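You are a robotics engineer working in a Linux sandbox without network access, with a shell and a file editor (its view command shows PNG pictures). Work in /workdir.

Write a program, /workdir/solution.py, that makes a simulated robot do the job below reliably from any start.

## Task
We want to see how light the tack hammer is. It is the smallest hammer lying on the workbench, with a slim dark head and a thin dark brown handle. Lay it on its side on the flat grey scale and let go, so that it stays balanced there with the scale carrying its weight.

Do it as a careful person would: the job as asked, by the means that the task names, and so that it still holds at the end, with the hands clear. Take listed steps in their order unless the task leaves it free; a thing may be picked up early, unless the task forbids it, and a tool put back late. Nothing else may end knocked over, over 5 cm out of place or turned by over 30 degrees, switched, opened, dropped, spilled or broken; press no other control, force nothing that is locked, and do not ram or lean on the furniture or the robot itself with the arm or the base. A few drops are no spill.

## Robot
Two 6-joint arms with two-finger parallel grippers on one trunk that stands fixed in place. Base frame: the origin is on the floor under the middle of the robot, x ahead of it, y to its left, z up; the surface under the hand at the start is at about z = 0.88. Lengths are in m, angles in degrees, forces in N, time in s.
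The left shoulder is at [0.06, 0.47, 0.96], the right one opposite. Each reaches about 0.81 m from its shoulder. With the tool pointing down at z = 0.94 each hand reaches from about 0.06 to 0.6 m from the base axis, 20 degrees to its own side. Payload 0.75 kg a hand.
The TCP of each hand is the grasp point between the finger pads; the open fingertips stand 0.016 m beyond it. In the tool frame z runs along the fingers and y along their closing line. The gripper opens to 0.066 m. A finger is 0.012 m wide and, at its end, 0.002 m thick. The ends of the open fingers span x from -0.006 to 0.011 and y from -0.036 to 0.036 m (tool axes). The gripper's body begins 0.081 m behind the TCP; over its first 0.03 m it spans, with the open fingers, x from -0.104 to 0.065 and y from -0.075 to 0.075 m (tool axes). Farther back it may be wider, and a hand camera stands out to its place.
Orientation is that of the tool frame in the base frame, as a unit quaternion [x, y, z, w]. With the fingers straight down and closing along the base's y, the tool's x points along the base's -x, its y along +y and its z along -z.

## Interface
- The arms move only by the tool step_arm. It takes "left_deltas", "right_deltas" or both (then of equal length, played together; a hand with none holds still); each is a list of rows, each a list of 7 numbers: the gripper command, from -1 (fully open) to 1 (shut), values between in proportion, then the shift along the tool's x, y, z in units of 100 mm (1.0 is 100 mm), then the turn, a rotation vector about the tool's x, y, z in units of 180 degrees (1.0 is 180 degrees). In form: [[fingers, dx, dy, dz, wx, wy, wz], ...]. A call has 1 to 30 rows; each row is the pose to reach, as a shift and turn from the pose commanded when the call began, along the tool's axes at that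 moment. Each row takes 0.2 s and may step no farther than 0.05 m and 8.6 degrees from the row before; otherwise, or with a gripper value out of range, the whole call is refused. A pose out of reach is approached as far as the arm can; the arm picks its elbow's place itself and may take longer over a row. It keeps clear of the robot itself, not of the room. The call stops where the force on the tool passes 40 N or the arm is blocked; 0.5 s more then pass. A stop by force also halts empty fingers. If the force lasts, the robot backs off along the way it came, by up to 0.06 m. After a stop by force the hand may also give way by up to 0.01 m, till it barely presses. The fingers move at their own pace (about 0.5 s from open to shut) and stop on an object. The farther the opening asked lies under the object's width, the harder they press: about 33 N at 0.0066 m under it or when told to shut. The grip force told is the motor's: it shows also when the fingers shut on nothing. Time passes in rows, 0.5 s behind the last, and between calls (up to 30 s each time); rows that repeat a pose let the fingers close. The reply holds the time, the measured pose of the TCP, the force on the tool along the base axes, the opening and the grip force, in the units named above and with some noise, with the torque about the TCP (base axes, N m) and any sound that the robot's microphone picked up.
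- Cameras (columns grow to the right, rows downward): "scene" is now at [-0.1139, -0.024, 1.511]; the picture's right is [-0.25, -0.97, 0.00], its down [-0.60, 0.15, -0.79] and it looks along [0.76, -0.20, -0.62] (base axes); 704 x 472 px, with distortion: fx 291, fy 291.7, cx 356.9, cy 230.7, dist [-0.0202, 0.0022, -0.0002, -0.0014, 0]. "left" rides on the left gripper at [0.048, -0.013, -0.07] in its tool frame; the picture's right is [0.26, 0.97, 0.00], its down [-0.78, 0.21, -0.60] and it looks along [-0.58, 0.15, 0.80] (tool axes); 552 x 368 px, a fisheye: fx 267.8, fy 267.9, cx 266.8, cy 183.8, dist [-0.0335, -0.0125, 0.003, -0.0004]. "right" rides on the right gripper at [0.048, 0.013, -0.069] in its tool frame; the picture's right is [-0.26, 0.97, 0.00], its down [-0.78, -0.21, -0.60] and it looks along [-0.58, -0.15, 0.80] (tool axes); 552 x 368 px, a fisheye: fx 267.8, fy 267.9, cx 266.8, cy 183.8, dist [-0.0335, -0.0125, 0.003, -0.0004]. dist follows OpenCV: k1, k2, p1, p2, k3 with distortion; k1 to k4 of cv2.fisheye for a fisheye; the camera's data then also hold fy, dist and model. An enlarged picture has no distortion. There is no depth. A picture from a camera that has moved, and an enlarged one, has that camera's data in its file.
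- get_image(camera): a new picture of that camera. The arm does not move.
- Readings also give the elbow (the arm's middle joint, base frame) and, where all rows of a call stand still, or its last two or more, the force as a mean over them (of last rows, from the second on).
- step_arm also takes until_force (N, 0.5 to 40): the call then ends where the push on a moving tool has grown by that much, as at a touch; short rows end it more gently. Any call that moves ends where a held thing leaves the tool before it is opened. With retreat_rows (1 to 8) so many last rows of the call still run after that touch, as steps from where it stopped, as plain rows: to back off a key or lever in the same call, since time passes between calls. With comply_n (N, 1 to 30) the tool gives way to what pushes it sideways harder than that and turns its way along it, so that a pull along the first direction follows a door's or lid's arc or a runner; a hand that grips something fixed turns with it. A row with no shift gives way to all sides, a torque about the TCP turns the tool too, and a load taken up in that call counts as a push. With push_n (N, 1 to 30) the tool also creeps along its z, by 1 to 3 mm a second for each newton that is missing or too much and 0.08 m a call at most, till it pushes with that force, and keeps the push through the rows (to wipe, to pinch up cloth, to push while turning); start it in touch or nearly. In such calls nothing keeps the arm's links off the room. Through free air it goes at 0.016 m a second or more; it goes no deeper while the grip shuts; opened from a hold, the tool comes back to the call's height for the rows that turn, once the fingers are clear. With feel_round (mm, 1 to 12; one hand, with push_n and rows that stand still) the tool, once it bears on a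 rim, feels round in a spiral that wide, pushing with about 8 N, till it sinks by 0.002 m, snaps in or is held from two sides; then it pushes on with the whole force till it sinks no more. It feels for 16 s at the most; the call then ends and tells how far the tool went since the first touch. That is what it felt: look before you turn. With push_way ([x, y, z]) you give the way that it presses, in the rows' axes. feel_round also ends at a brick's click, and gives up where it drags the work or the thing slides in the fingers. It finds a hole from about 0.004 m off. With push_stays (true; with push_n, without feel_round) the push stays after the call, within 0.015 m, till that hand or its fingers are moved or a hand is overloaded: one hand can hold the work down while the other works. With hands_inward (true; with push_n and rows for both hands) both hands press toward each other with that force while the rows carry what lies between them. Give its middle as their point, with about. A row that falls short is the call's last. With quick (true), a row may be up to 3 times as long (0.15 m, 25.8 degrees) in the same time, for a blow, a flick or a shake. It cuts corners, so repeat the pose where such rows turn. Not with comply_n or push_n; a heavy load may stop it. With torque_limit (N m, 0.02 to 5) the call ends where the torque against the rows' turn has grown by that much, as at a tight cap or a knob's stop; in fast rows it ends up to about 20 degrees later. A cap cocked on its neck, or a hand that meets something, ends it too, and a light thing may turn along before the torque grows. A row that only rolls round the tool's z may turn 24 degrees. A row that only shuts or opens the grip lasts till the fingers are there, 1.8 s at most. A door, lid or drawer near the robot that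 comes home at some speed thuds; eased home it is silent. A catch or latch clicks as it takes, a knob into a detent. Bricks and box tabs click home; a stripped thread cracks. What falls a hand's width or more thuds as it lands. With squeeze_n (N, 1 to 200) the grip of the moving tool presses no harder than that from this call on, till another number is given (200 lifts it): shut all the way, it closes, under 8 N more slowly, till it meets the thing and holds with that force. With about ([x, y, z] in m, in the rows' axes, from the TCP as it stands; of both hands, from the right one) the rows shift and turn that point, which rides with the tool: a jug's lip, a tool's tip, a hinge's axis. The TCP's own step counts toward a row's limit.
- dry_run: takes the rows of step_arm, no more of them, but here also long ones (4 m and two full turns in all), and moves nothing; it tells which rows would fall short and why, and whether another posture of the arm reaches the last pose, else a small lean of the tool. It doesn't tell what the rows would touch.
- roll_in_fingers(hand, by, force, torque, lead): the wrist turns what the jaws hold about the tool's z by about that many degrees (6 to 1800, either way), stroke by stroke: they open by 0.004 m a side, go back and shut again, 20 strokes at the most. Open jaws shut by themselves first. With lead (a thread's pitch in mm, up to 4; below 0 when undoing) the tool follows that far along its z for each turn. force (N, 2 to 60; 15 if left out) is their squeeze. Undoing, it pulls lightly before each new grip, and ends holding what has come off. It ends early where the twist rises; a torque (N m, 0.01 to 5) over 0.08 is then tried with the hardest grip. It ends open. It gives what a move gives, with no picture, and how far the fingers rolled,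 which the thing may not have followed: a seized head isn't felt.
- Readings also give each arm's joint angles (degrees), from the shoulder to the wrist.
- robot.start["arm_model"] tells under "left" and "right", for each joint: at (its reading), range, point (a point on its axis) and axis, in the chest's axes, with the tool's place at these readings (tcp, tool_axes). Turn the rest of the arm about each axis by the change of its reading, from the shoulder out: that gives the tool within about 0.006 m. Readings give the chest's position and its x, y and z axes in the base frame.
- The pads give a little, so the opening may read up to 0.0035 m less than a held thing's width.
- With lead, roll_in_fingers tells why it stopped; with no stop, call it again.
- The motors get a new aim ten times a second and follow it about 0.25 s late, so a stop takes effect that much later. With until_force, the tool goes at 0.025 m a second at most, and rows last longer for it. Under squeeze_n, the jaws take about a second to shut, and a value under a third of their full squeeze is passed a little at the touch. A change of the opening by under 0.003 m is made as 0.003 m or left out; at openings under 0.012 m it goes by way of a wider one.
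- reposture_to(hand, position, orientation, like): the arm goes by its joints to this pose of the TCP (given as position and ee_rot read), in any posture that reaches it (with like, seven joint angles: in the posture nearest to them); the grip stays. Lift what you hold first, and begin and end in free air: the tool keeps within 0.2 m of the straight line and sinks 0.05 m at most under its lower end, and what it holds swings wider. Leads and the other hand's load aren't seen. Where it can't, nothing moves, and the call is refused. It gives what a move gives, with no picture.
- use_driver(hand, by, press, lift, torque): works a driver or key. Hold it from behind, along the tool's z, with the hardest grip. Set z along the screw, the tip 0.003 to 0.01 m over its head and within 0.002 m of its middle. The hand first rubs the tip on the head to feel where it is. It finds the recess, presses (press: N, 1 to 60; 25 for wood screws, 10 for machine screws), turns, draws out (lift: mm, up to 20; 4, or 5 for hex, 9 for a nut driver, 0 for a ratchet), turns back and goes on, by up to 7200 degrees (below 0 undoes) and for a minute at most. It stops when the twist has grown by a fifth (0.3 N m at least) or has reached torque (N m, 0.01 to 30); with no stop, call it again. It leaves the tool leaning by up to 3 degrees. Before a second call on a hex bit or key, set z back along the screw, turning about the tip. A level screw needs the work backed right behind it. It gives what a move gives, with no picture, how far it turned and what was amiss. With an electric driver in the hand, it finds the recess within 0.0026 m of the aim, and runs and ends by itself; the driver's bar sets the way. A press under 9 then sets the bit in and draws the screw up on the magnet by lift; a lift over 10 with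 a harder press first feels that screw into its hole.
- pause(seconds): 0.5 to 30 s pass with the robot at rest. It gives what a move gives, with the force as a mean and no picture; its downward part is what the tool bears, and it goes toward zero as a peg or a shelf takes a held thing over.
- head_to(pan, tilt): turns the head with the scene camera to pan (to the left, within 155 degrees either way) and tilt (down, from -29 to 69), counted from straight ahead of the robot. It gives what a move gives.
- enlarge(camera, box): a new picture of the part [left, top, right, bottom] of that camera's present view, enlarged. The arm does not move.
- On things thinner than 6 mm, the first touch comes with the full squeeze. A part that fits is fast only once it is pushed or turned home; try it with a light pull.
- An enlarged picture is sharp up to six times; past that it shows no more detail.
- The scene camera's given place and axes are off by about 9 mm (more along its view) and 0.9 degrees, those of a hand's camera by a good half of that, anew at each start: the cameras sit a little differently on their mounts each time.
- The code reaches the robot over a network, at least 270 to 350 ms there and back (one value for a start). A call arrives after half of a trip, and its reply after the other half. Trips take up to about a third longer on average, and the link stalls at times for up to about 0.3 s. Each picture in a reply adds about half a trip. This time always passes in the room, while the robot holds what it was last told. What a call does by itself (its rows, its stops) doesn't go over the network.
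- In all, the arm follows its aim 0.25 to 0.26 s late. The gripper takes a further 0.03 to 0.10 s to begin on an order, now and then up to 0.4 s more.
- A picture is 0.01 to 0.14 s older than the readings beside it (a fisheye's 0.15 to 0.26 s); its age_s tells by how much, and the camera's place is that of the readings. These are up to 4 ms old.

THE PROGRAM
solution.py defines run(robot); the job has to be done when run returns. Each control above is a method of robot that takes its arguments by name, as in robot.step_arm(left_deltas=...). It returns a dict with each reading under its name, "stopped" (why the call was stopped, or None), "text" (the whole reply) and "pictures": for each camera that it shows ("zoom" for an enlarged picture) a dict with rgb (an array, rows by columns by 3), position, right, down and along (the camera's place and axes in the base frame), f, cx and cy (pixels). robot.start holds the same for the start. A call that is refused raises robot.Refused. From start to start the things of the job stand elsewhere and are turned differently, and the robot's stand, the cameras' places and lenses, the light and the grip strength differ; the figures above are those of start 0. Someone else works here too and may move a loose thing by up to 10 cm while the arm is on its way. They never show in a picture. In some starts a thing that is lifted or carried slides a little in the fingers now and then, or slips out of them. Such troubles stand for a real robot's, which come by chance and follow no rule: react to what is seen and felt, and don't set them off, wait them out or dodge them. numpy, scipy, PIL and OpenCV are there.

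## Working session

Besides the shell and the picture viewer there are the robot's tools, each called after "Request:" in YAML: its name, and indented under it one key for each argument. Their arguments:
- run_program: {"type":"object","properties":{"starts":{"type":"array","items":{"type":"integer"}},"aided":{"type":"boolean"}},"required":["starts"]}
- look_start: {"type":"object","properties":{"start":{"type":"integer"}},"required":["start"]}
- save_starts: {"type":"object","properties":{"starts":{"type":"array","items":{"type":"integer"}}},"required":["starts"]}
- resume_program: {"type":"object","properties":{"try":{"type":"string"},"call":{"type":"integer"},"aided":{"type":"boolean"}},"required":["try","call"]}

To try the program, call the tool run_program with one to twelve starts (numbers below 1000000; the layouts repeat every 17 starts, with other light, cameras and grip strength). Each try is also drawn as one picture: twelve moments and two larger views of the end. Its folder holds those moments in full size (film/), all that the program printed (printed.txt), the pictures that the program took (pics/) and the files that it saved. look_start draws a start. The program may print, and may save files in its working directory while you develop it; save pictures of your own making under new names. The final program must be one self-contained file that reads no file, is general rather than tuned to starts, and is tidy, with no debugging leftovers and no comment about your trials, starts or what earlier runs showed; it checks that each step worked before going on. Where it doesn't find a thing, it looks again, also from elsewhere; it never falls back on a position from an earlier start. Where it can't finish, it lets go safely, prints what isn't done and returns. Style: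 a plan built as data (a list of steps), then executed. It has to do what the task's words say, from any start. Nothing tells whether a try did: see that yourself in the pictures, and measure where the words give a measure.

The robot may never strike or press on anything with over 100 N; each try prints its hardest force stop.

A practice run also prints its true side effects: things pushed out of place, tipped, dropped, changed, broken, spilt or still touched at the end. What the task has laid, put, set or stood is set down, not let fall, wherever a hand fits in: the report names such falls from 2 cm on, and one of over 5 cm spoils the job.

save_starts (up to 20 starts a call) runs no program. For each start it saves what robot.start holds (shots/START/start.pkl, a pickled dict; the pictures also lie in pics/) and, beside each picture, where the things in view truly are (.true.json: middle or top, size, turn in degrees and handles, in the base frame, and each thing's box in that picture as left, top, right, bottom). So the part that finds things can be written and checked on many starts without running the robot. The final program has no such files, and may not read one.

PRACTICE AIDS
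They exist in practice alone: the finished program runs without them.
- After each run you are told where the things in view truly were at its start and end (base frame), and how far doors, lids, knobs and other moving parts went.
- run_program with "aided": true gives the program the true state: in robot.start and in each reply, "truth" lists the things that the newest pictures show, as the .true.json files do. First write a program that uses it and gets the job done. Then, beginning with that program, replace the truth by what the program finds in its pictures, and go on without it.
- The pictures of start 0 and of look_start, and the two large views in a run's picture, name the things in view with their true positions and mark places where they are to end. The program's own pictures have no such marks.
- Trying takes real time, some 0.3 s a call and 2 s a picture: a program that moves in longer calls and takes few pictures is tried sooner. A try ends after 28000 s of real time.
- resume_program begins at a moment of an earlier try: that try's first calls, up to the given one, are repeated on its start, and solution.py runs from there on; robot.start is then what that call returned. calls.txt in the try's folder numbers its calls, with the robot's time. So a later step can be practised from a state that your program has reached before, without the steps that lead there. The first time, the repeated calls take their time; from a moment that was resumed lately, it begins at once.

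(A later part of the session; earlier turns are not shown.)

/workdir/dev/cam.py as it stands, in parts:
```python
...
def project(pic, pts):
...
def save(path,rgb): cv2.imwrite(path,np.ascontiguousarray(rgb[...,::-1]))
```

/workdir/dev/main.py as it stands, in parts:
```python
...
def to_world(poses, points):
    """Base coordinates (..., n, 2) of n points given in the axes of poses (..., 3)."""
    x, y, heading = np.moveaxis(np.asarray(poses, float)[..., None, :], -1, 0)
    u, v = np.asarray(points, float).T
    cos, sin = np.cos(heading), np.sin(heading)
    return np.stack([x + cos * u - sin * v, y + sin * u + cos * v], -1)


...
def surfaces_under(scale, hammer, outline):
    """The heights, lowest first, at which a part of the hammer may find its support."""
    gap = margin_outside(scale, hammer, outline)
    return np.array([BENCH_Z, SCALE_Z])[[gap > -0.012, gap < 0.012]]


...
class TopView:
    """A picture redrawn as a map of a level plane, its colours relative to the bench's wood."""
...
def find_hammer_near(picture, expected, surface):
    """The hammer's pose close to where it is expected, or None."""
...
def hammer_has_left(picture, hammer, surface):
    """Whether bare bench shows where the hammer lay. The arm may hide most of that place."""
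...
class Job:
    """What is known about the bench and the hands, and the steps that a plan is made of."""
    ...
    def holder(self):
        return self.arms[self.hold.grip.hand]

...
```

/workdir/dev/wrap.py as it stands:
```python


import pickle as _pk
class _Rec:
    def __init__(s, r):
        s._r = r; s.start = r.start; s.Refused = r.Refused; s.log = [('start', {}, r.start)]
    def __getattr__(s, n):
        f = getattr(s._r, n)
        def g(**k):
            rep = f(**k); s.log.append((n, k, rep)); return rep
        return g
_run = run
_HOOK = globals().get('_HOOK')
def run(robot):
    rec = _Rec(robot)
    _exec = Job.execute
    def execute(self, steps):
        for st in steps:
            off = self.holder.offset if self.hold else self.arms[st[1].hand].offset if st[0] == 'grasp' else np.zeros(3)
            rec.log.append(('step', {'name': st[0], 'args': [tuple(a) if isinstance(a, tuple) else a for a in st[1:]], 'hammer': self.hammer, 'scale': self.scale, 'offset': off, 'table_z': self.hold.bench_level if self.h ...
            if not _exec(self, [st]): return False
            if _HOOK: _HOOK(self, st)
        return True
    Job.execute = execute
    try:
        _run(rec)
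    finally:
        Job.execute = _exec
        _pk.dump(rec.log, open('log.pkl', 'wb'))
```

Request:
run_program:
  starts: [239,246,251,252,253,257]

```text
start 239: the program ran to its end; ended at 148 s after 109 calls; force stops 0; side effects: none; picture: runs/011_start239/film.png
truly, at the start (base frame, m): tack hammer middle [0.542, 0.123, 0.89], turned -90.0 degrees; bench scale middle [0.396, -0.073, 0.889], turned 80.0 degrees; bench scale tare button middle [0.49, -0.033, 0.899], slid to -0.0 (shut 0.0, open 0.002); measuring tool drawer middle [0.479, 0.19, 0.746], slid to 0.0 (shut 0.0, open 0.36); finishing tool drawer middle [0.479, -0.31, 0.746], slid to 0.0 (shut 0.0, open 0.36); oil dish middle [0.395, -0.515, 0.894], turned -90.0 degrees
truly, at the end (base frame, m): tack hammer middle [0.431, -0.119, 0.908], turned -129.0 degrees; bench scale middle [0.396, -0.073, 0.889], turned 80.0 degrees; oil dish middle [0.395, -0.515, 0.894], turned -90.0 degrees; sanding block middle [0.305, -0.61, 0.895], turned -78.0 degrees; steel bench block middle [0.485, -0.63, 0.892], turned -84.0 degrees; vice jaw middle [0.235, -0.8, 0.949], slid to 0.0 (shut 0.0, open 0.08); finishing tool drawer middle [0.479, -0.31, 0.746], slid to 0.0 (shut 0.0, open 0.36); vice screw bar middle [0.16, -0.8, 0.926], turned to 0.0 degrees (shut 0.0, open 200.0); tack tray middle [0.56, 0.7, 0.891], turned -90.0 degrees
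truly, parts that move: bench scale tare button slides from 0 (shut) to 2 (open) mm: -0 at the start, -0 to -0 on the way, -0 at the end; measuring tool drawer slides from 0 (shut) to 360 (open) mm: 0 at the start, 0 to 0 on the way, 0 at the end; finishing tool drawer slides from 0 (shut) to 360 (open) mm: 0 at the start, 0 to 0 on the way, 0 at the end; vice jaw slides from 0 (shut) to 80 (open) mm: 0 at the start, 0 to 0 on the way, 0 at the end; vice screw bar turns from 0 (shut) to 200 (open) degrees: 0 at the start, 0 to 0 on the way, 0 at the end
FAKE hammer along [0.065 0.    0.   ]
the fingers missed the handle's neck
Grip(hand='left', along=0.05, tilt=30, lean=0) 0.0169
done: the tack hammer lies on the scale

start 246: the program ran to its end; ended at 240 s after 165 calls; force stops 0; side effects: none; picture: runs/011_start246/film.png
truly, at the start (base frame, m): tack hammer middle [0.542, 0.173, 0.89], turned -90.0 degrees; bench scale middle [0.397, 0.005, 0.889], turned -85.0 degrees; bench scale tare button middle [0.317, -0.058, 0.899], slid to -0.0 (shut 0.0, open 0.002); measuring tool drawer middle [0.479, 0.24, 0.746], slid to 0.0 (shut 0.0, open 0.36); finishing tool drawer middle [0.479, -0.26, 0.746], slid to 0.0 (shut 0.0, open 0.36)
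truly, at the end (base frame, m): tack hammer middle [0.404, -0.022, 0.907], turned -172.0 degrees; bench scale middle [0.398, -0.001, 0.889], turned -83.0 degrees; oil dish middle [0.395, -0.465, 0.894], turned -90.0 degrees; sanding block middle [0.305, -0.56, 0.895], turned -78.0 degrees; steel bench block middle [0.485, -0.58, 0.892], turned -84.0 degrees; vice jaw middle [0.235, -0.75, 0.949], slid to 0.0 (shut 0.0, open 0.08); vice screw bar middle [0.16, -0.75, 0.926], turned to 0.0 degrees (shut 0.0, open 200.0); bench scale tare button middle [0.32, -0.067, 0.899], slid to -0.0 (shut 0.0, open 0.002); finishing tool drawer middle [0.479, -0.26, 0.746], slid to 0.0 (shut 0.0, open 0.36); measuring tool drawer middle [0.479, 0.24, 0.746], slid to 0.0 (shut 0.0, open 0.36); pine block middle [0.56, -0.73, 0.924], turned -94.0 degrees
truly, parts that move: bench scale tare button slides from 0 (shut) to 2 (open) mm: -0 at the start, -0 to -0 on the way, -0 at the end; measuring tool drawer slides from 0 (shut) to 360 (open) mm: 0 at the start, 0 to 0 on the way, 0 at the end; finishing tool drawer slides from 0 (shut) to 360 (open) mm: 0 at the start, 0 to 0 on the way, 0 at the end; vice jaw slides from 0 (shut) to 80 (open) mm: 0 at the start, 0 to 0 on the way, 0 at the end; vice screw bar turns from 0 (shut) to 200 (open) degrees: 0 at the start, 0 to 0 on the way, 0 at the end
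FAKE hammer along [0.031 0.    0.   ]
Grip(hand='left', along=0.04, tilt=20, lean=0) 0.0178
the hammer doesn't lie well on the scale yet
the hammer is no longer where it was seen
the hammer is no longer where it was seen
the hammer is no longer where it was seen
the hammer is no longer where it was seen
the hammer is no longer where it was seen
the hammer is no longer where it was seen
the hammer is no longer where it was seen
the hammer is no longer where it was seen
the hammer is no longer where it was seen
not done: the tack hammer is not confirmed to lie on the scale

start 251: the program ran to its end; ended at 250 s after 163 calls; force stops 0; side effects: none; picture: runs/011_start251/film.png
truly, at the start (base frame, m): tack hammer middle [0.542, 0.123, 0.89], turned -90.0 degrees; bench scale middle [0.441, -0.03, 0.889], turned -86.0 degrees; bench scale tare button middle [0.359, -0.091, 0.899], slid to -0.0 (shut 0.0, open 0.002); measuring tool drawer middle [0.479, 0.19, 0.746], slid to 0.0 (shut 0.0, open 0.36); half-driven nail middle [0.77, 0.27, 0.97], turned -90.0 degrees; started spike middle [0.77, 0.11, 0.991], turned -90.0 degrees; tall nail middle [0.77, 0.35, 0.982], turned -90.0 degrees
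truly, at the end (base frame, m): tack hammer middle [0.443, -0.051, 0.906], turned -172.0 degrees; bench scale middle [0.444, -0.04, 0.889], turned -84.0 degrees; oil dish middle [0.395, -0.515, 0.894], turned -90.0 degrees; sanding block middle [0.305, -0.61, 0.895], turned -78.0 degrees; steel bench block middle [0.485, -0.63, 0.892], turned -84.0 degrees; bench scale tare button middle [0.364, -0.104, 0.899], slid to -0.0 (shut 0.0, open 0.002); vice jaw middle [0.235, -0.8, 0.949], slid to 0.0 (shut 0.0, open 0.08); finishing tool drawer middle [0.479, -0.31, 0.746], slid to 0.0 (shut 0.0, open 0.36); vice screw bar middle [0.16, -0.8, 0.926], turned to 0.0 degrees (shut 0.0, open 200.0); tack tray middle [0.56, 0.7, 0.891], turned -90.0 degrees
truly, parts that move: bench scale tare button slides from 0 (shut) to 2 (open) mm: -0 at the start, -0 to -0 on the way, -0 at the end; measuring tool drawer slides from 0 (shut) to 360 (open) mm: 0 at the start, 0 to 0 on the way, 0 at the end; finishing tool drawer slides from 0 (shut) to 360 (open) mm: 0 at the start, 0 to 0 on the way, 0 at the end; vice jaw slides from 0 (shut) to 80 (open) mm: 0 at the start, 0 to 0 on the way, 0 at the end; vice screw bar turns from 0 (shut) to 200 (open) degrees: 0 at the start, 0 to 0 on the way, 0 at the end
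FAKE hammer along [0.041 0.    0.   ]
Grip(hand='left', along=0.04, tilt=30, lean=0) 0.0183
the hammer doesn't lie well on the scale yet
the hammer is no longer where it was seen
the hammer is no longer where it was seen
the hammer is no longer where it was seen
the hammer is no longer where it was seen
the hammer is no longer where it was seen
the hammer is no longer where it was seen
the hammer is no longer where it was seen
the hammer is no longer where it was seen
the hammer is no longer where it was seen
not done: the tack hammer is not confirmed to lie on the scale

start 252: the program ran to its end; ended at 196 s after 157 calls; force stops 0; side effects: scale was pushed out of place; picture: runs/011_start252/film.png
truly, at the start (base frame, m): tack hammer middle [0.542, 0.173, 0.89], turned -90.0 degrees; bench scale middle [0.416, -0.029, 0.889], turned 1.0 degrees; bench scale tare button middle [0.473, -0.114, 0.899], slid to -0.0 (shut 0.0, open 0.002); measuring tool drawer middle [0.479, 0.24, 0.746], slid to 0.0 (shut 0.0, open 0.36); half-driven nail middle [0.77, 0.32, 0.97], turned -90.0 degrees; started spike middle [0.77, 0.16, 0.991], turned -90.0 degrees; finishing tool drawer middle [0.479, -0.26, 0.746], slid to 0.0 (shut 0.0, open 0.36); tall nail middle [0.77, 0.4, 0.982], turned -90.0 degrees; started dowel middle [0.77, 0.045, 0.977], turned -90.0 degrees; oil dish middle [0.395, -0.465, 0.894], turned -90.0 degrees
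truly, at the end (base frame, m): tack hammer middle [0.485, -0.063, 0.907], turned -60.0 degrees; bench scale middle [0.437, -0.101, 0.889], turned 29.0 degrees; oil dish middle [0.395, -0.465, 0.894], turned -90.0 degrees; sanding block middle [0.305, -0.56, 0.895], turned -78.0 degrees; steel bench block middle [0.485, -0.58, 0.892], turned -84.0 degrees; vice jaw middle [0.235, -0.75, 0.949], slid to 0.0 (shut 0.0, open 0.08); vice screw bar middle [0.16, -0.75, 0.926], turned to 0.0 degrees (shut 0.0, open 200.0); bench scale tare button middle [0.527, -0.149, 0.899], slid to -0.0 (shut 0.0, open 0.002); finishing tool drawer middle [0.479, -0.26, 0.746], slid to 0.0 (shut 0.0, open 0.36); measuring tool drawer middle [0.479, 0.24, 0.746], slid to 0.0 (shut 0.0, open 0.36); pine block middle [0.56, -0.73, 0.924], turned -94.0 degrees
truly, parts that move: bench scale tare button slides from 0 (shut) to 2 (open) mm: -0 at the start, -0 to -0 on the way, -0 at the end; measuring tool drawer slides from 0 (shut) to 360 (open) mm: 0 at the start, 0 to 0 on the way, 0 at the end; finishing tool drawer slides from 0 (shut) to 360 (open) mm: 0 at the start, 0 to 0 on the way, 0 at the end; vice jaw slides from 0 (shut) to 80 (open) mm: 0 at the start, 0 to 0 on the way, 0 at the end; vice screw bar turns from 0 (shut) to 200 (open) degrees: 0 at the start, 0 to 0 on the way, 0 at the end
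FAKE hammer along [0.033 0.    0.   ]
Grip(hand='left', along=0.04, tilt=30, lean=0) 0.018
the scale has moved
Grip(hand='right', along=0.04, tilt=25, lean=0) 0.0171
done: the tack hammer lies on the scale

start 253: the program ran to its end; ended at 135 s after 105 calls; force stops 0; side effects: none; picture: runs/011_start253/film.png
truly, at the start (base frame, m): tack hammer middle [0.592, 0.123, 0.89], turned -90.0 degrees; bench scale middle [0.38, -0.077, 0.889], turned -142.0 degrees; bench scale tare button middle [0.284, -0.043, 0.899], slid to -0.0 (shut 0.0, open 0.002); measuring tool drawer middle [0.529, 0.19, 0.746], slid to 0.0 (shut 0.0, open 0.36); finishing tool drawer middle [0.529, -0.31, 0.746], slid to 0.0 (shut 0.0, open 0.36); oil dish middle [0.445, -0.515, 0.894], turned -90.0 degrees
truly, at the end (base frame, m): tack hammer middle [0.448, -0.109, 0.907], turned -128.0 degrees; bench scale middle [0.38, -0.077, 0.889], turned -142.0 degrees; oil dish middle [0.445, -0.515, 0.894], turned -90.0 degrees; sanding block middle [0.355, -0.61, 0.895], turned -78.0 degrees; steel bench block middle [0.535, -0.63, 0.892], turned -84.0 degrees; vice jaw middle [0.285, -0.8, 0.949], slid to 0.0 (shut 0.0, open 0.08); vice screw bar middle [0.21, -0.8, 0.926], turned to 0.0 degrees (shut 0.0, open 200.0); bench scale tare button middle [0.284, -0.043, 0.899], slid to -0.0 (shut 0.0, open 0.002); finishing tool drawer middle [0.529, -0.31, 0.746], slid to 0.0 (shut 0.0, open 0.36)
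truly, parts that move: bench scale tare button slides from 0 (shut) to 2 (open) mm: -0 at the start, -0 to -0 on the way, -0 at the end; measuring tool drawer slides from 0 (shut) to 360 (open) mm: 0 at the start, 0 to 0 on the way, 0 at the end; finishing tool drawer slides from 0 (shut) to 360 (open) mm: 0 at the start, 0 to 0 on the way, 0 at the end; vice jaw slides from 0 (shut) to 80 (open) mm: 0 at the start, 0 to 0 on the way, 0 at the end; vice screw bar turns from 0 (shut) to 200 (open) degrees: 0 at the start, 0 to 0 on the way, 0 at the end
FAKE hammer along [0.054 0.    0.   ]
the fingers missed the handle's neck
Grip(hand='left', along=0.05, tilt=35, lean=0) 0.0173
done: the tack hammer lies on the scale

start 257: the program ran to its end; ended at 151 s after 113 calls; force stops 0; side effects: none; picture: runs/011_start257/film.png
truly, at the start (base frame, m): tack hammer middle [0.542, 0.173, 0.89], turned -90.0 degrees; bench scale middle [0.347, -0.123, 0.889], turned -76.0 degrees; bench scale tare button middle [0.277, -0.197, 0.899], slid to -0.0 (shut 0.0, open 0.002); tack tray middle [0.56, 0.75, 0.891], turned -90.0 degrees; gripping tool drawer middle [0.479, 0.74, 0.746], slid to 0.0 (shut 0.0, open 0.36); dowel middle [0.674, 0.709, 0.889], turned 99.0 degrees; dowel middle [0.674, 0.763, 0.889], turned 89.0 degrees; dowel tray middle [0.68, 0.75, 0.891], turned -90.0 degrees; finishing tool drawer middle [0.479, -0.26, 0.746], slid to 0.0 (shut 0.0, open 0.36); dowel middle [0.686, 0.736, 0.889], turned 94.0 degrees; dowel middle [0.686, 0.79, 0.889], turned 84.0 degrees; oil dish middle [0.395, -0.465, 0.894], turned -90.0 degrees
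truly, at the end (base frame, m): tack hammer middle [0.359, -0.18, 0.907], turned -166.0 degrees; bench scale middle [0.347, -0.123, 0.889], turned -76.0 degrees; oil dish middle [0.395, -0.465, 0.894], turned -90.0 degrees; sanding block middle [0.305, -0.56, 0.895], turned -78.0 degrees; bench scale tare button middle [0.277, -0.198, 0.899], slid to -0.0 (shut 0.0, open 0.002); steel bench block middle [0.485, -0.58, 0.892], turned -84.0 degrees; vice jaw middle [0.235, -0.75, 0.949], slid to 0.0 (shut 0.0, open 0.08); vice screw bar middle [0.16, -0.75, 0.926], turned to 0.0 degrees (shut 0.0, open 200.0); finishing tool drawer middle [0.479, -0.26, 0.746], slid to 0.0 (shut 0.0, open 0.36); measuring tool drawer middle [0.479, 0.24, 0.746], slid to 0.0 (shut 0.0, open 0.36); pine block middle [0.56, -0.73, 0.924], turned -94.0 degrees
truly, parts that move: bench scale tare button slides from 0 (shut) to 2 (open) mm: -0 at the start, -0 to -0 on the way, -0 at the end; gripping tool drawer slides from 0 (shut) to 360 (open) mm: 0 at the start, 0 to 0 on the way, 0 at the end; finishing tool drawer slides from 0 (shut) to 360 (open) mm: 0 at the start, 0 to 0 on the way, 0 at the end; measuring tool drawer slides from 0 (shut) to 360 (open) mm: 0 at the start, 0 to 0 on the way, 0 at the end; vice jaw slides from 0 (shut) to 80 (open) mm: 0 at the start, 0 to 0 on the way, 0 at the end; vice screw bar turns from 0 (shut) to 200 (open) degrees: 0 at the start, 0 to 0 on the way, 0 at the end
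FAKE hammer along [0.084 0.    0.   ]
the fingers missed the handle's neck
Grip(hand='left', along=0.05, tilt=35, lean=0) 0.0175
done: the tack hammer lies on the scale
```

```bash
cd /workdir && cat > /tmp/v.py <<'EOF'
import sys,pickle; sys.path.insert(0,'/workdir/dev')
import numpy as np, cv2, main as M
from cam import save
np.set_printoptions(precision=3,suppress=True)
ims=[]
_fit=M.TopView.fit
def fit(self,*a):
    p,s=_fit(self,*a); print('   fit',p,round(s,2)); return p,s
M.TopView.fit=fit
for run in ('011_start246','011_start251'):
    log=pickle.load(open(f'runs/{run}/log.pkl','rb')); n=0; row=[]
    for i,(nm,k,r) in enumerate(log):
        if nm=='step':
            st=k
            if k['name']=='sight': n+=1
        if n==2 and st['name']=='sight' and nm in('get_image','enlarge'):
            pic=list(r['pictures'].values())[0]; surf=M.surfaces_under(st['scale'],st['hammer'],M.HEAD_OUTLINE); print(run,nm,st['hammer'],surf,st['args'])
            if nm=='get_image': M.find_hammer_near(pic,st['hammer'],surf[0])
            else: print('left',M.hammer_has_left(pic,st['hammer'],surf[0]))
            im=pic['rgb'].copy(); 
            pts=M.project(pic,np.c_[M.to_world(st['hammer'],M.OUTLINE),np.full(len(M.OUTLINE),surf[0]+0.01)])
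            for p in pts: cv2.circle(im,tuple(int(x) for x in p),2,(0,255,0),-1)
            row.append(cv2.resize(im,(552,368)))
    ims.append(np.hstack((row+[row[0]*0]*3)[:3]))
save('/tmp/a.png',np.vstack(ims))
EOF
python /tmp/v.py
```

```text
011_start246 get_image [ 0.405  0.087 -1.463] [0.88  0.898] [('left', 0.04, 20, 0)]
   fit [ 0.392  0.101 -1.523] 0.66
011_start246 enlarge [ 0.405  0.087 -1.463] [0.88  0.898] [('left', 0.04, 20, 0)]
left True
011_start251 get_image [ 0.437  0.069 -1.439] [0.88  0.898] [('left', 0.04, 35, 0)]
   fit [ 0.428  0.052 -1.571] 0.4
```

View /tmp/a.png

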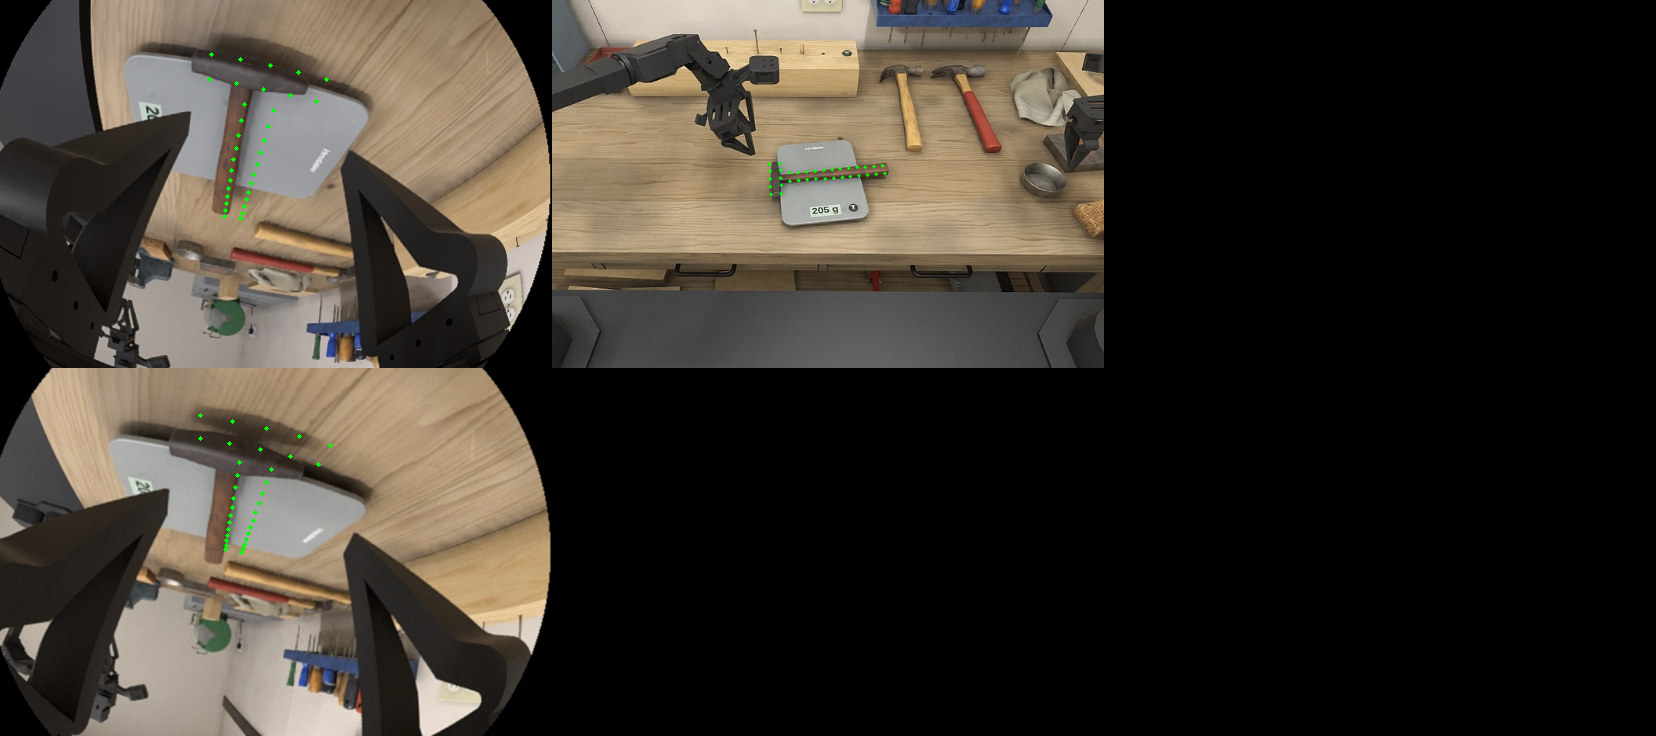

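View /workdir/runs/011_start252/film.png

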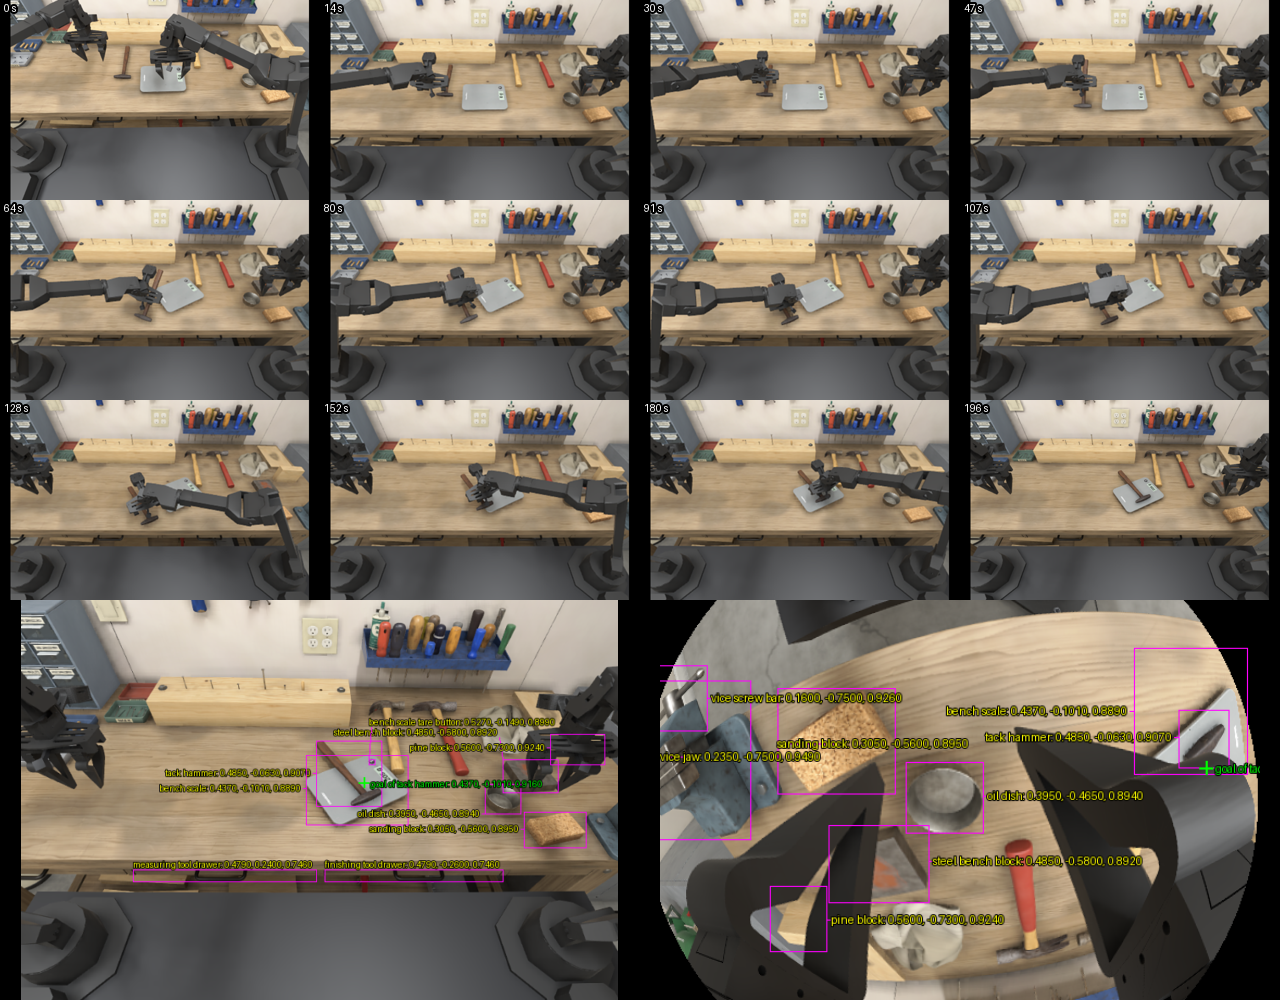

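```bash
cd /workdir && cat > dev/hook_film.py <<'EOF'


_state = {'n': 0}
_ch = Job.check_hold
def _check_hold(self):
    self.robot.get_image(camera=self.hold.grip.hand)
    _ch(self)
Job.check_hold = _check_hold
def _HOOK(job, step):
    if step[0] == 'grasp':
        job.robot.get_image(camera=step[1].hand); print(step[1], job.holder.opening)
    if _FAKE and _state['n'] == 0 and step[0] == 'sight':
        job.hammer = job.hammer + (_FAKE, 0, 0); _state['n'] = 1
EOF
(cat dev/main.py dev/hook_film.py; echo "_FAKE = 0.033"; cat dev/wrap.py) > solution.py && python -c "import solution"
```

```text
(no output)
```

Request:
run_program:
  starts: [252]

```text
start 252: the program ran to its end; ended at 214 s after 196 calls; force stops 0; side effects: scale was pushed out of place; picture: runs/012_start252/film.png
truly, at the start (base frame, m): tack hammer middle [0.542, 0.173, 0.89], turned -90.0 degrees; bench scale middle [0.416, -0.029, 0.889], turned 1.0 degrees; bench scale tare button middle [0.473, -0.114, 0.899], slid to -0.0 (shut 0.0, open 0.002); measuring tool drawer middle [0.479, 0.24, 0.746], slid to 0.0 (shut 0.0, open 0.36); half-driven nail middle [0.77, 0.32, 0.97], turned -90.0 degrees; started spike middle [0.77, 0.16, 0.991], turned -90.0 degrees; finishing tool drawer middle [0.479, -0.26, 0.746], slid to 0.0 (shut 0.0, open 0.36); tall nail middle [0.77, 0.4, 0.982], turned -90.0 degrees; started dowel middle [0.77, 0.045, 0.977], turned -90.0 degrees; oil dish middle [0.395, -0.465, 0.894], turned -90.0 degrees
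truly, at the end (base frame, m): tack hammer middle [0.481, -0.068, 0.907], turned -60.0 degrees; bench scale middle [0.437, -0.102, 0.889], turned 28.0 degrees; oil dish middle [0.395, -0.465, 0.894], turned -90.0 degrees; sanding block middle [0.305, -0.56, 0.895], turned -78.0 degrees; steel bench block middle [0.485, -0.58, 0.892], turned -84.0 degrees; vice jaw middle [0.235, -0.75, 0.949], slid to 0.0 (shut 0.0, open 0.08); vice screw bar middle [0.16, -0.75, 0.926], turned to 0.0 degrees (shut 0.0, open 200.0); bench scale tare button middle [0.526, -0.151, 0.899], slid to -0.0 (shut 0.0, open 0.002); finishing tool drawer middle [0.479, -0.26, 0.746], slid to 0.0 (shut 0.0, open 0.36); measuring tool drawer middle [0.479, 0.24, 0.746], slid to 0.0 (shut 0.0, open 0.36); pine block middle [0.56, -0.73, 0.924], turned -94.0 degrees
truly, parts that move: bench scale tare button slides from 0 (shut) to 2 (open) mm: -0 at the start, -0 to -0 on the way, -0 at the end; measuring tool drawer slides from 0 (shut) to 360 (open) mm: 0 at the start, 0 to 0 on the way, 0 at the end; finishing tool drawer slides from 0 (shut) to 360 (open) mm: 0 at the start, 0 to 0 on the way, 0 at the end; vice jaw slides from 0 (shut) to 80 (open) mm: 0 at the start, 0 to 0 on the way, 0 at the end; vice screw bar turns from 0 (shut) to 200 (open) degrees: 0 at the start, 0 to 0 on the way, 0 at the end
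Grip(hand='left', along=0.04, tilt=30, lean=0) 0.018
the scale has moved
Grip(hand='right', along=0.04, tilt=25, lean=0) 0.0171
done: the tack hammer lies on the scale
```

```bash
cd /workdir && (cat dev/main.py dev/hook_film.py; echo "_FAKE = 0"; cat dev/wrap.py) > solution.py && python -c "import solution"
```

```text
(no output)
```

Request:
run_program:
  starts: [112,226,204,227]

```text
start 112: the program ran to its end; ended at 182 s after 164 calls; force stops 0; side effects: none; picture: runs/013_start112/film.png
truly, at the start (base frame, m): tack hammer middle [0.592, 0.073, 0.89], turned -90.0 degrees; bench scale middle [0.421, -0.206, 0.889], turned 5.0 degrees; tack tray middle [0.61, 0.65, 0.891], turned -90.0 degrees; bench scale tare button middle [0.484, -0.287, 0.899], slid to -0.0 (shut 0.0, open 0.002); gripping tool drawer middle [0.529, 0.64, 0.746], slid to 0.0 (shut 0.0, open 0.36); dowel middle [0.724, 0.663, 0.889], turned 89.0 degrees; dowel middle [0.724, 0.609, 0.889], turned 99.0 degrees; dowel tray middle [0.73, 0.65, 0.891], turned -90.0 degrees; dowel middle [0.736, 0.69, 0.889], turned 84.0 degrees; dowel middle [0.736, 0.636, 0.889], turned 94.0 degrees
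truly, at the end (base frame, m): tack hammer middle [0.481, -0.196, 0.907], turned -81.0 degrees; bench scale middle [0.421, -0.206, 0.889], turned 5.0 degrees; oil dish middle [0.445, -0.565, 0.894], turned -90.0 degrees; bench scale tare button middle [0.484, -0.287, 0.899], slid to -0.0 (shut 0.0, open 0.002); sanding block middle [0.355, -0.66, 0.895], turned -78.0 degrees; steel bench block middle [0.535, -0.68, 0.892], turned -84.0 degrees; finishing tool drawer middle [0.529, -0.36, 0.746], slid to 0.0 (shut 0.0, open 0.36); vice jaw middle [0.285, -0.85, 0.949], slid to 0.0 (shut 0.0, open 0.08); tack tray middle [0.61, 0.65, 0.891], turned -90.0 degrees
truly, parts that move: bench scale tare button slides from 0 (shut) to 2 (open) mm: -0 at the start, -0 to -0 on the way, -0 at the end; gripping tool drawer slides from 0 (shut) to 360 (open) mm: 0 at the start, 0 to 0 on the way, 0 at the end; finishing tool drawer slides from 0 (shut) to 360 (open) mm: 0 at the start, 0 to 0 on the way, 0 at the end; vice jaw slides from 0 (shut) to 80 (open) mm: 0 at the start, 0 to 0 on the way, 0 at the end; measuring tool drawer slides from 0 (shut) to 360 (open) mm: 0 at the start, 0 to 0 on the way, 0 at the end
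Grip(hand='left', along=0.04, tilt=30, lean=0) 0.0171
Grip(hand='right', along=0.04, tilt=20, lean=0) 0.0171
done: the tack hammer lies on the scale

start 226: the program ran to its end; ended at 197 s after 176 calls; force stops 0; side effects: none; picture: runs/013_start226/film.png
truly, at the start (base frame, m): tack hammer middle [0.542, 0.173, 0.89], turned -90.0 degrees; bench scale middle [0.34, -0.147, 0.889], turned 170.0 degrees; bench scale tare button middle [0.301, -0.053, 0.899], slid to -0.0 (shut 0.0, open 0.002); measuring tool drawer middle [0.479, 0.24, 0.746], slid to 0.0 (shut 0.0, open 0.36); oil dish middle [0.395, -0.465, 0.894], turned -90.0 degrees; finishing tool drawer middle [0.479, -0.26, 0.746], slid to 0.0 (shut 0.0, open 0.36)
truly, at the end (base frame, m): tack hammer middle [0.392, -0.111, 0.907], turned -44.0 degrees; bench scale middle [0.34, -0.147, 0.889], turned 170.0 degrees; oil dish middle [0.395, -0.465, 0.894], turned -90.0 degrees; sanding block middle [0.305, -0.56, 0.895], turned -78.0 degrees; steel bench block middle [0.485, -0.58, 0.892], turned -84.0 degrees; vice jaw middle [0.235, -0.75, 0.949], slid to 0.0 (shut 0.0, open 0.08); vice screw bar middle [0.16, -0.75, 0.926], turned to 0.0 degrees (shut 0.0, open 200.0); bench scale tare button middle [0.301, -0.053, 0.899], slid to -0.0 (shut 0.0, open 0.002); finishing tool drawer middle [0.479, -0.26, 0.746], slid to 0.0 (shut 0.0, open 0.36); measuring tool drawer middle [0.479, 0.24, 0.746], slid to 0.0 (shut 0.0, open 0.36); pine block middle [0.56, -0.73, 0.924], turned -94.0 degrees
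truly, parts that move: bench scale tare button slides from 0 (shut) to 2 (open) mm: -0 at the start, -0 to -0 on the way, -0 at the end; measuring tool drawer slides from 0 (shut) to 360 (open) mm: 0 at the start, 0 to 0 on the way, 0 at the end; finishing tool drawer slides from 0 (shut) to 360 (open) mm: 0 at the start, 0 to 0 on the way, 0 at the end; vice jaw slides from 0 (shut) to 80 (open) mm: 0 at the start, 0 to 0 on the way, 0 at the end; vice screw bar turns from 0 (shut) to 200 (open) degrees: 0 at the start, 0 to 0 on the way, 0 at the end
Grip(hand='left', along=0.04, tilt=20, lean=0) 0.0169
Grip(hand='right', along=0.04, tilt=25, lean=0) 0.0169
done: the tack hammer lies on the scale

start 204: the program ran to its end; ended at 205 s after 188 calls; force stops 0; side effects: none; picture: runs/013_start204/film.png
truly, at the start (base frame, m): tack hammer middle [0.592, 0.173, 0.89], turned -90.0 degrees; bench scale middle [0.386, -0.181, 0.889], turned 173.0 degrees; bench scale tare button middle [0.341, -0.089, 0.899], slid to -0.0 (shut 0.0, open 0.002); tack tray middle [0.61, 0.75, 0.891], turned -90.0 degrees; gripping tool drawer middle [0.529, 0.74, 0.746], slid to 0.0 (shut 0.0, open 0.36); dowel middle [0.724, 0.709, 0.889], turned 99.0 degrees; dowel middle [0.724, 0.763, 0.889], turned 89.0 degrees; dowel tray middle [0.73, 0.75, 0.891], turned -90.0 degrees; dowel middle [0.736, 0.736, 0.889], turned 94.0 degrees; dowel middle [0.736, 0.79, 0.889], turned 84.0 degrees
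truly, at the end (base frame, m): tack hammer middle [0.424, -0.151, 0.908], turned -35.0 degrees; bench scale middle [0.386, -0.181, 0.889], turned 173.0 degrees; sanding block middle [0.355, -0.56, 0.895], turned -78.0 degrees; oil dish middle [0.445, -0.465, 0.894], turned -90.0 degrees; vice jaw middle [0.285, -0.75, 0.949], slid to 0.0 (shut 0.0, open 0.08); steel bench block middle [0.535, -0.58, 0.892], turned -84.0 degrees; vice screw bar middle [0.21, -0.75, 0.926], turned to 0.0 degrees (shut 0.0, open 200.0); bench scale tare button middle [0.341, -0.089, 0.899], slid to -0.0 (shut 0.0, open 0.002); finishing tool drawer middle [0.529, -0.26, 0.746], slid to 0.0 (shut 0.0, open 0.36)
truly, parts that move: bench scale tare button slides from 0 (shut) to 2 (open) mm: -0 at the start, -0 to -0 on the way, -0 at the end; gripping tool drawer slides from 0 (shut) to 360 (open) mm: 0 at the start, 0 to 0 on the way, 0 at the end; vice jaw slides from 0 (shut) to 80 (open) mm: 0 at the start, 0 to 0 on the way, 0 at the end; vice screw bar turns from 0 (shut) to 200 (open) degrees: 0 at the start, 0 to 0 on the way, 0 at the end; finishing tool drawer slides from 0 (shut) to 360 (open) mm: 0 at the start, 0 to 0 on the way, 0 at the end; measuring tool drawer slides from 0 (shut) to 360 (open) mm: 0 at the start, 0 to 0 on the way, 0 at the end
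Grip(hand='left', along=0.04, tilt=20, lean=0) 0.0171
Grip(hand='right', along=0.04, tilt=25, lean=0) 0.0171
done: the tack hammer lies on the scale

start 227: the program ran to its end; ended at 203 s after 179 calls; force stops 0; side effects: none; picture: runs/013_start227/film.png
truly, at the start (base frame, m): tack hammer middle [0.542, 0.123, 0.89], turned -90.0 degrees; bench scale middle [0.466, -0.066, 0.889], turned -82.0 degrees; bench scale tare button middle [0.389, -0.133, 0.899], slid to -0.0 (shut 0.0, open 0.002); measuring tool drawer middle [0.479, 0.19, 0.746], slid to 0.0 (shut 0.0, open 0.36); finishing tool drawer middle [0.479, -0.31, 0.746], slid to 0.0 (shut 0.0, open 0.36); oil dish middle [0.395, -0.515, 0.894], turned -90.0 degrees
truly, at the end (base frame, m): tack hammer middle [0.544, -0.037, 0.907], turned -59.0 degrees; bench scale middle [0.466, -0.066, 0.889], turned -82.0 degrees; oil dish middle [0.395, -0.515, 0.894], turned -90.0 degrees; sanding block middle [0.305, -0.61, 0.895], turned -78.0 degrees; steel bench block middle [0.485, -0.63, 0.892], turned -84.0 degrees; bench scale tare button middle [0.389, -0.133, 0.899], slid to -0.0 (shut 0.0, open 0.002); vice jaw middle [0.235, -0.8, 0.949], slid to 0.0 (shut 0.0, open 0.08); finishing tool drawer middle [0.479, -0.31, 0.746], slid to 0.0 (shut 0.0, open 0.36); vice screw bar middle [0.16, -0.8, 0.926], turned to 0.0 degrees (shut 0.0, open 200.0); tack tray middle [0.56, 0.7, 0.891], turned -90.0 degrees
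truly, parts that move: bench scale tare button slides from 0 (shut) to 2 (open) mm: -0 at the start, -0 to -0 on the way, -0 at the end; measuring tool drawer slides from 0 (shut) to 360 (open) mm: 0 at the start, 0 to 0 on the way, 0 at the end; finishing tool drawer slides from 0 (shut) to 360 (open) mm: 0 at the start, 0 to 0 on the way, 0 at the end; vice jaw slides from 0 (shut) to 80 (open) mm: 0 at the start, 0 to 0 on the way, 0 at the end; vice screw bar turns from 0 (shut) to 200 (open) degrees: 0 at the start, 0 to 0 on the way, 0 at the end
Grip(hand='left', along=0.04, tilt=20, lean=0) 0.0173
Grip(hand='right', along=0.04, tilt=30, lean=0) 0.0171
done: the tack hammer lies on the scale
```

```bash
cd /workdir && cat > dev/t_hand.py <<'EOF'
import sys,pickle; sys.path.insert(0,'/workdir/dev')
import numpy as np, cv2, main as M
from cam import save
def holds(run):
    log=pickle.load(open(f'/workdir/runs/{run}/log.pkl','rb')); out=[]; last=dict(log[0][2])
    for nm,k,r in log[1:]:
        if nm=='step':
            st=k
            if k['name']=='grasp': out.append((k['args'][0],[]))
            continue
        last.update(r)
        if nm=='get_image' and k['camera']!='scene' and st['name']!='sight': out[-1][1].append((st['name'],r['pictures'][k['camera']],dict(last)))
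    return [o for o in out if o[1]]
if __name__=='__main__':
    rows=[]
    for run in sys.argv[1:]:
        for g,P in holds(run):
            idx=[0,1,2,len(P)//2,len(P)-2,len(P)-1]
            row=[]
            for i in idx:
                im=cv2.resize(P[i][1]['rgb'],None,fx=0.55,fy=0.55,interpolation=cv2.INTER_AREA); cv2.putText(im,f'{run[9:]} {g[0][0]} {i} {P[i][0]}',(3,14),0,0.5,(255,255,0),1); row.append(im)
            rows.append(np.hstack(row))
    save('/tmp/a.png',np.vstack(rows))
EOF
python dev/t_hand.py 012_start252 013_start112 013_start226
```

```text
(no output)
```

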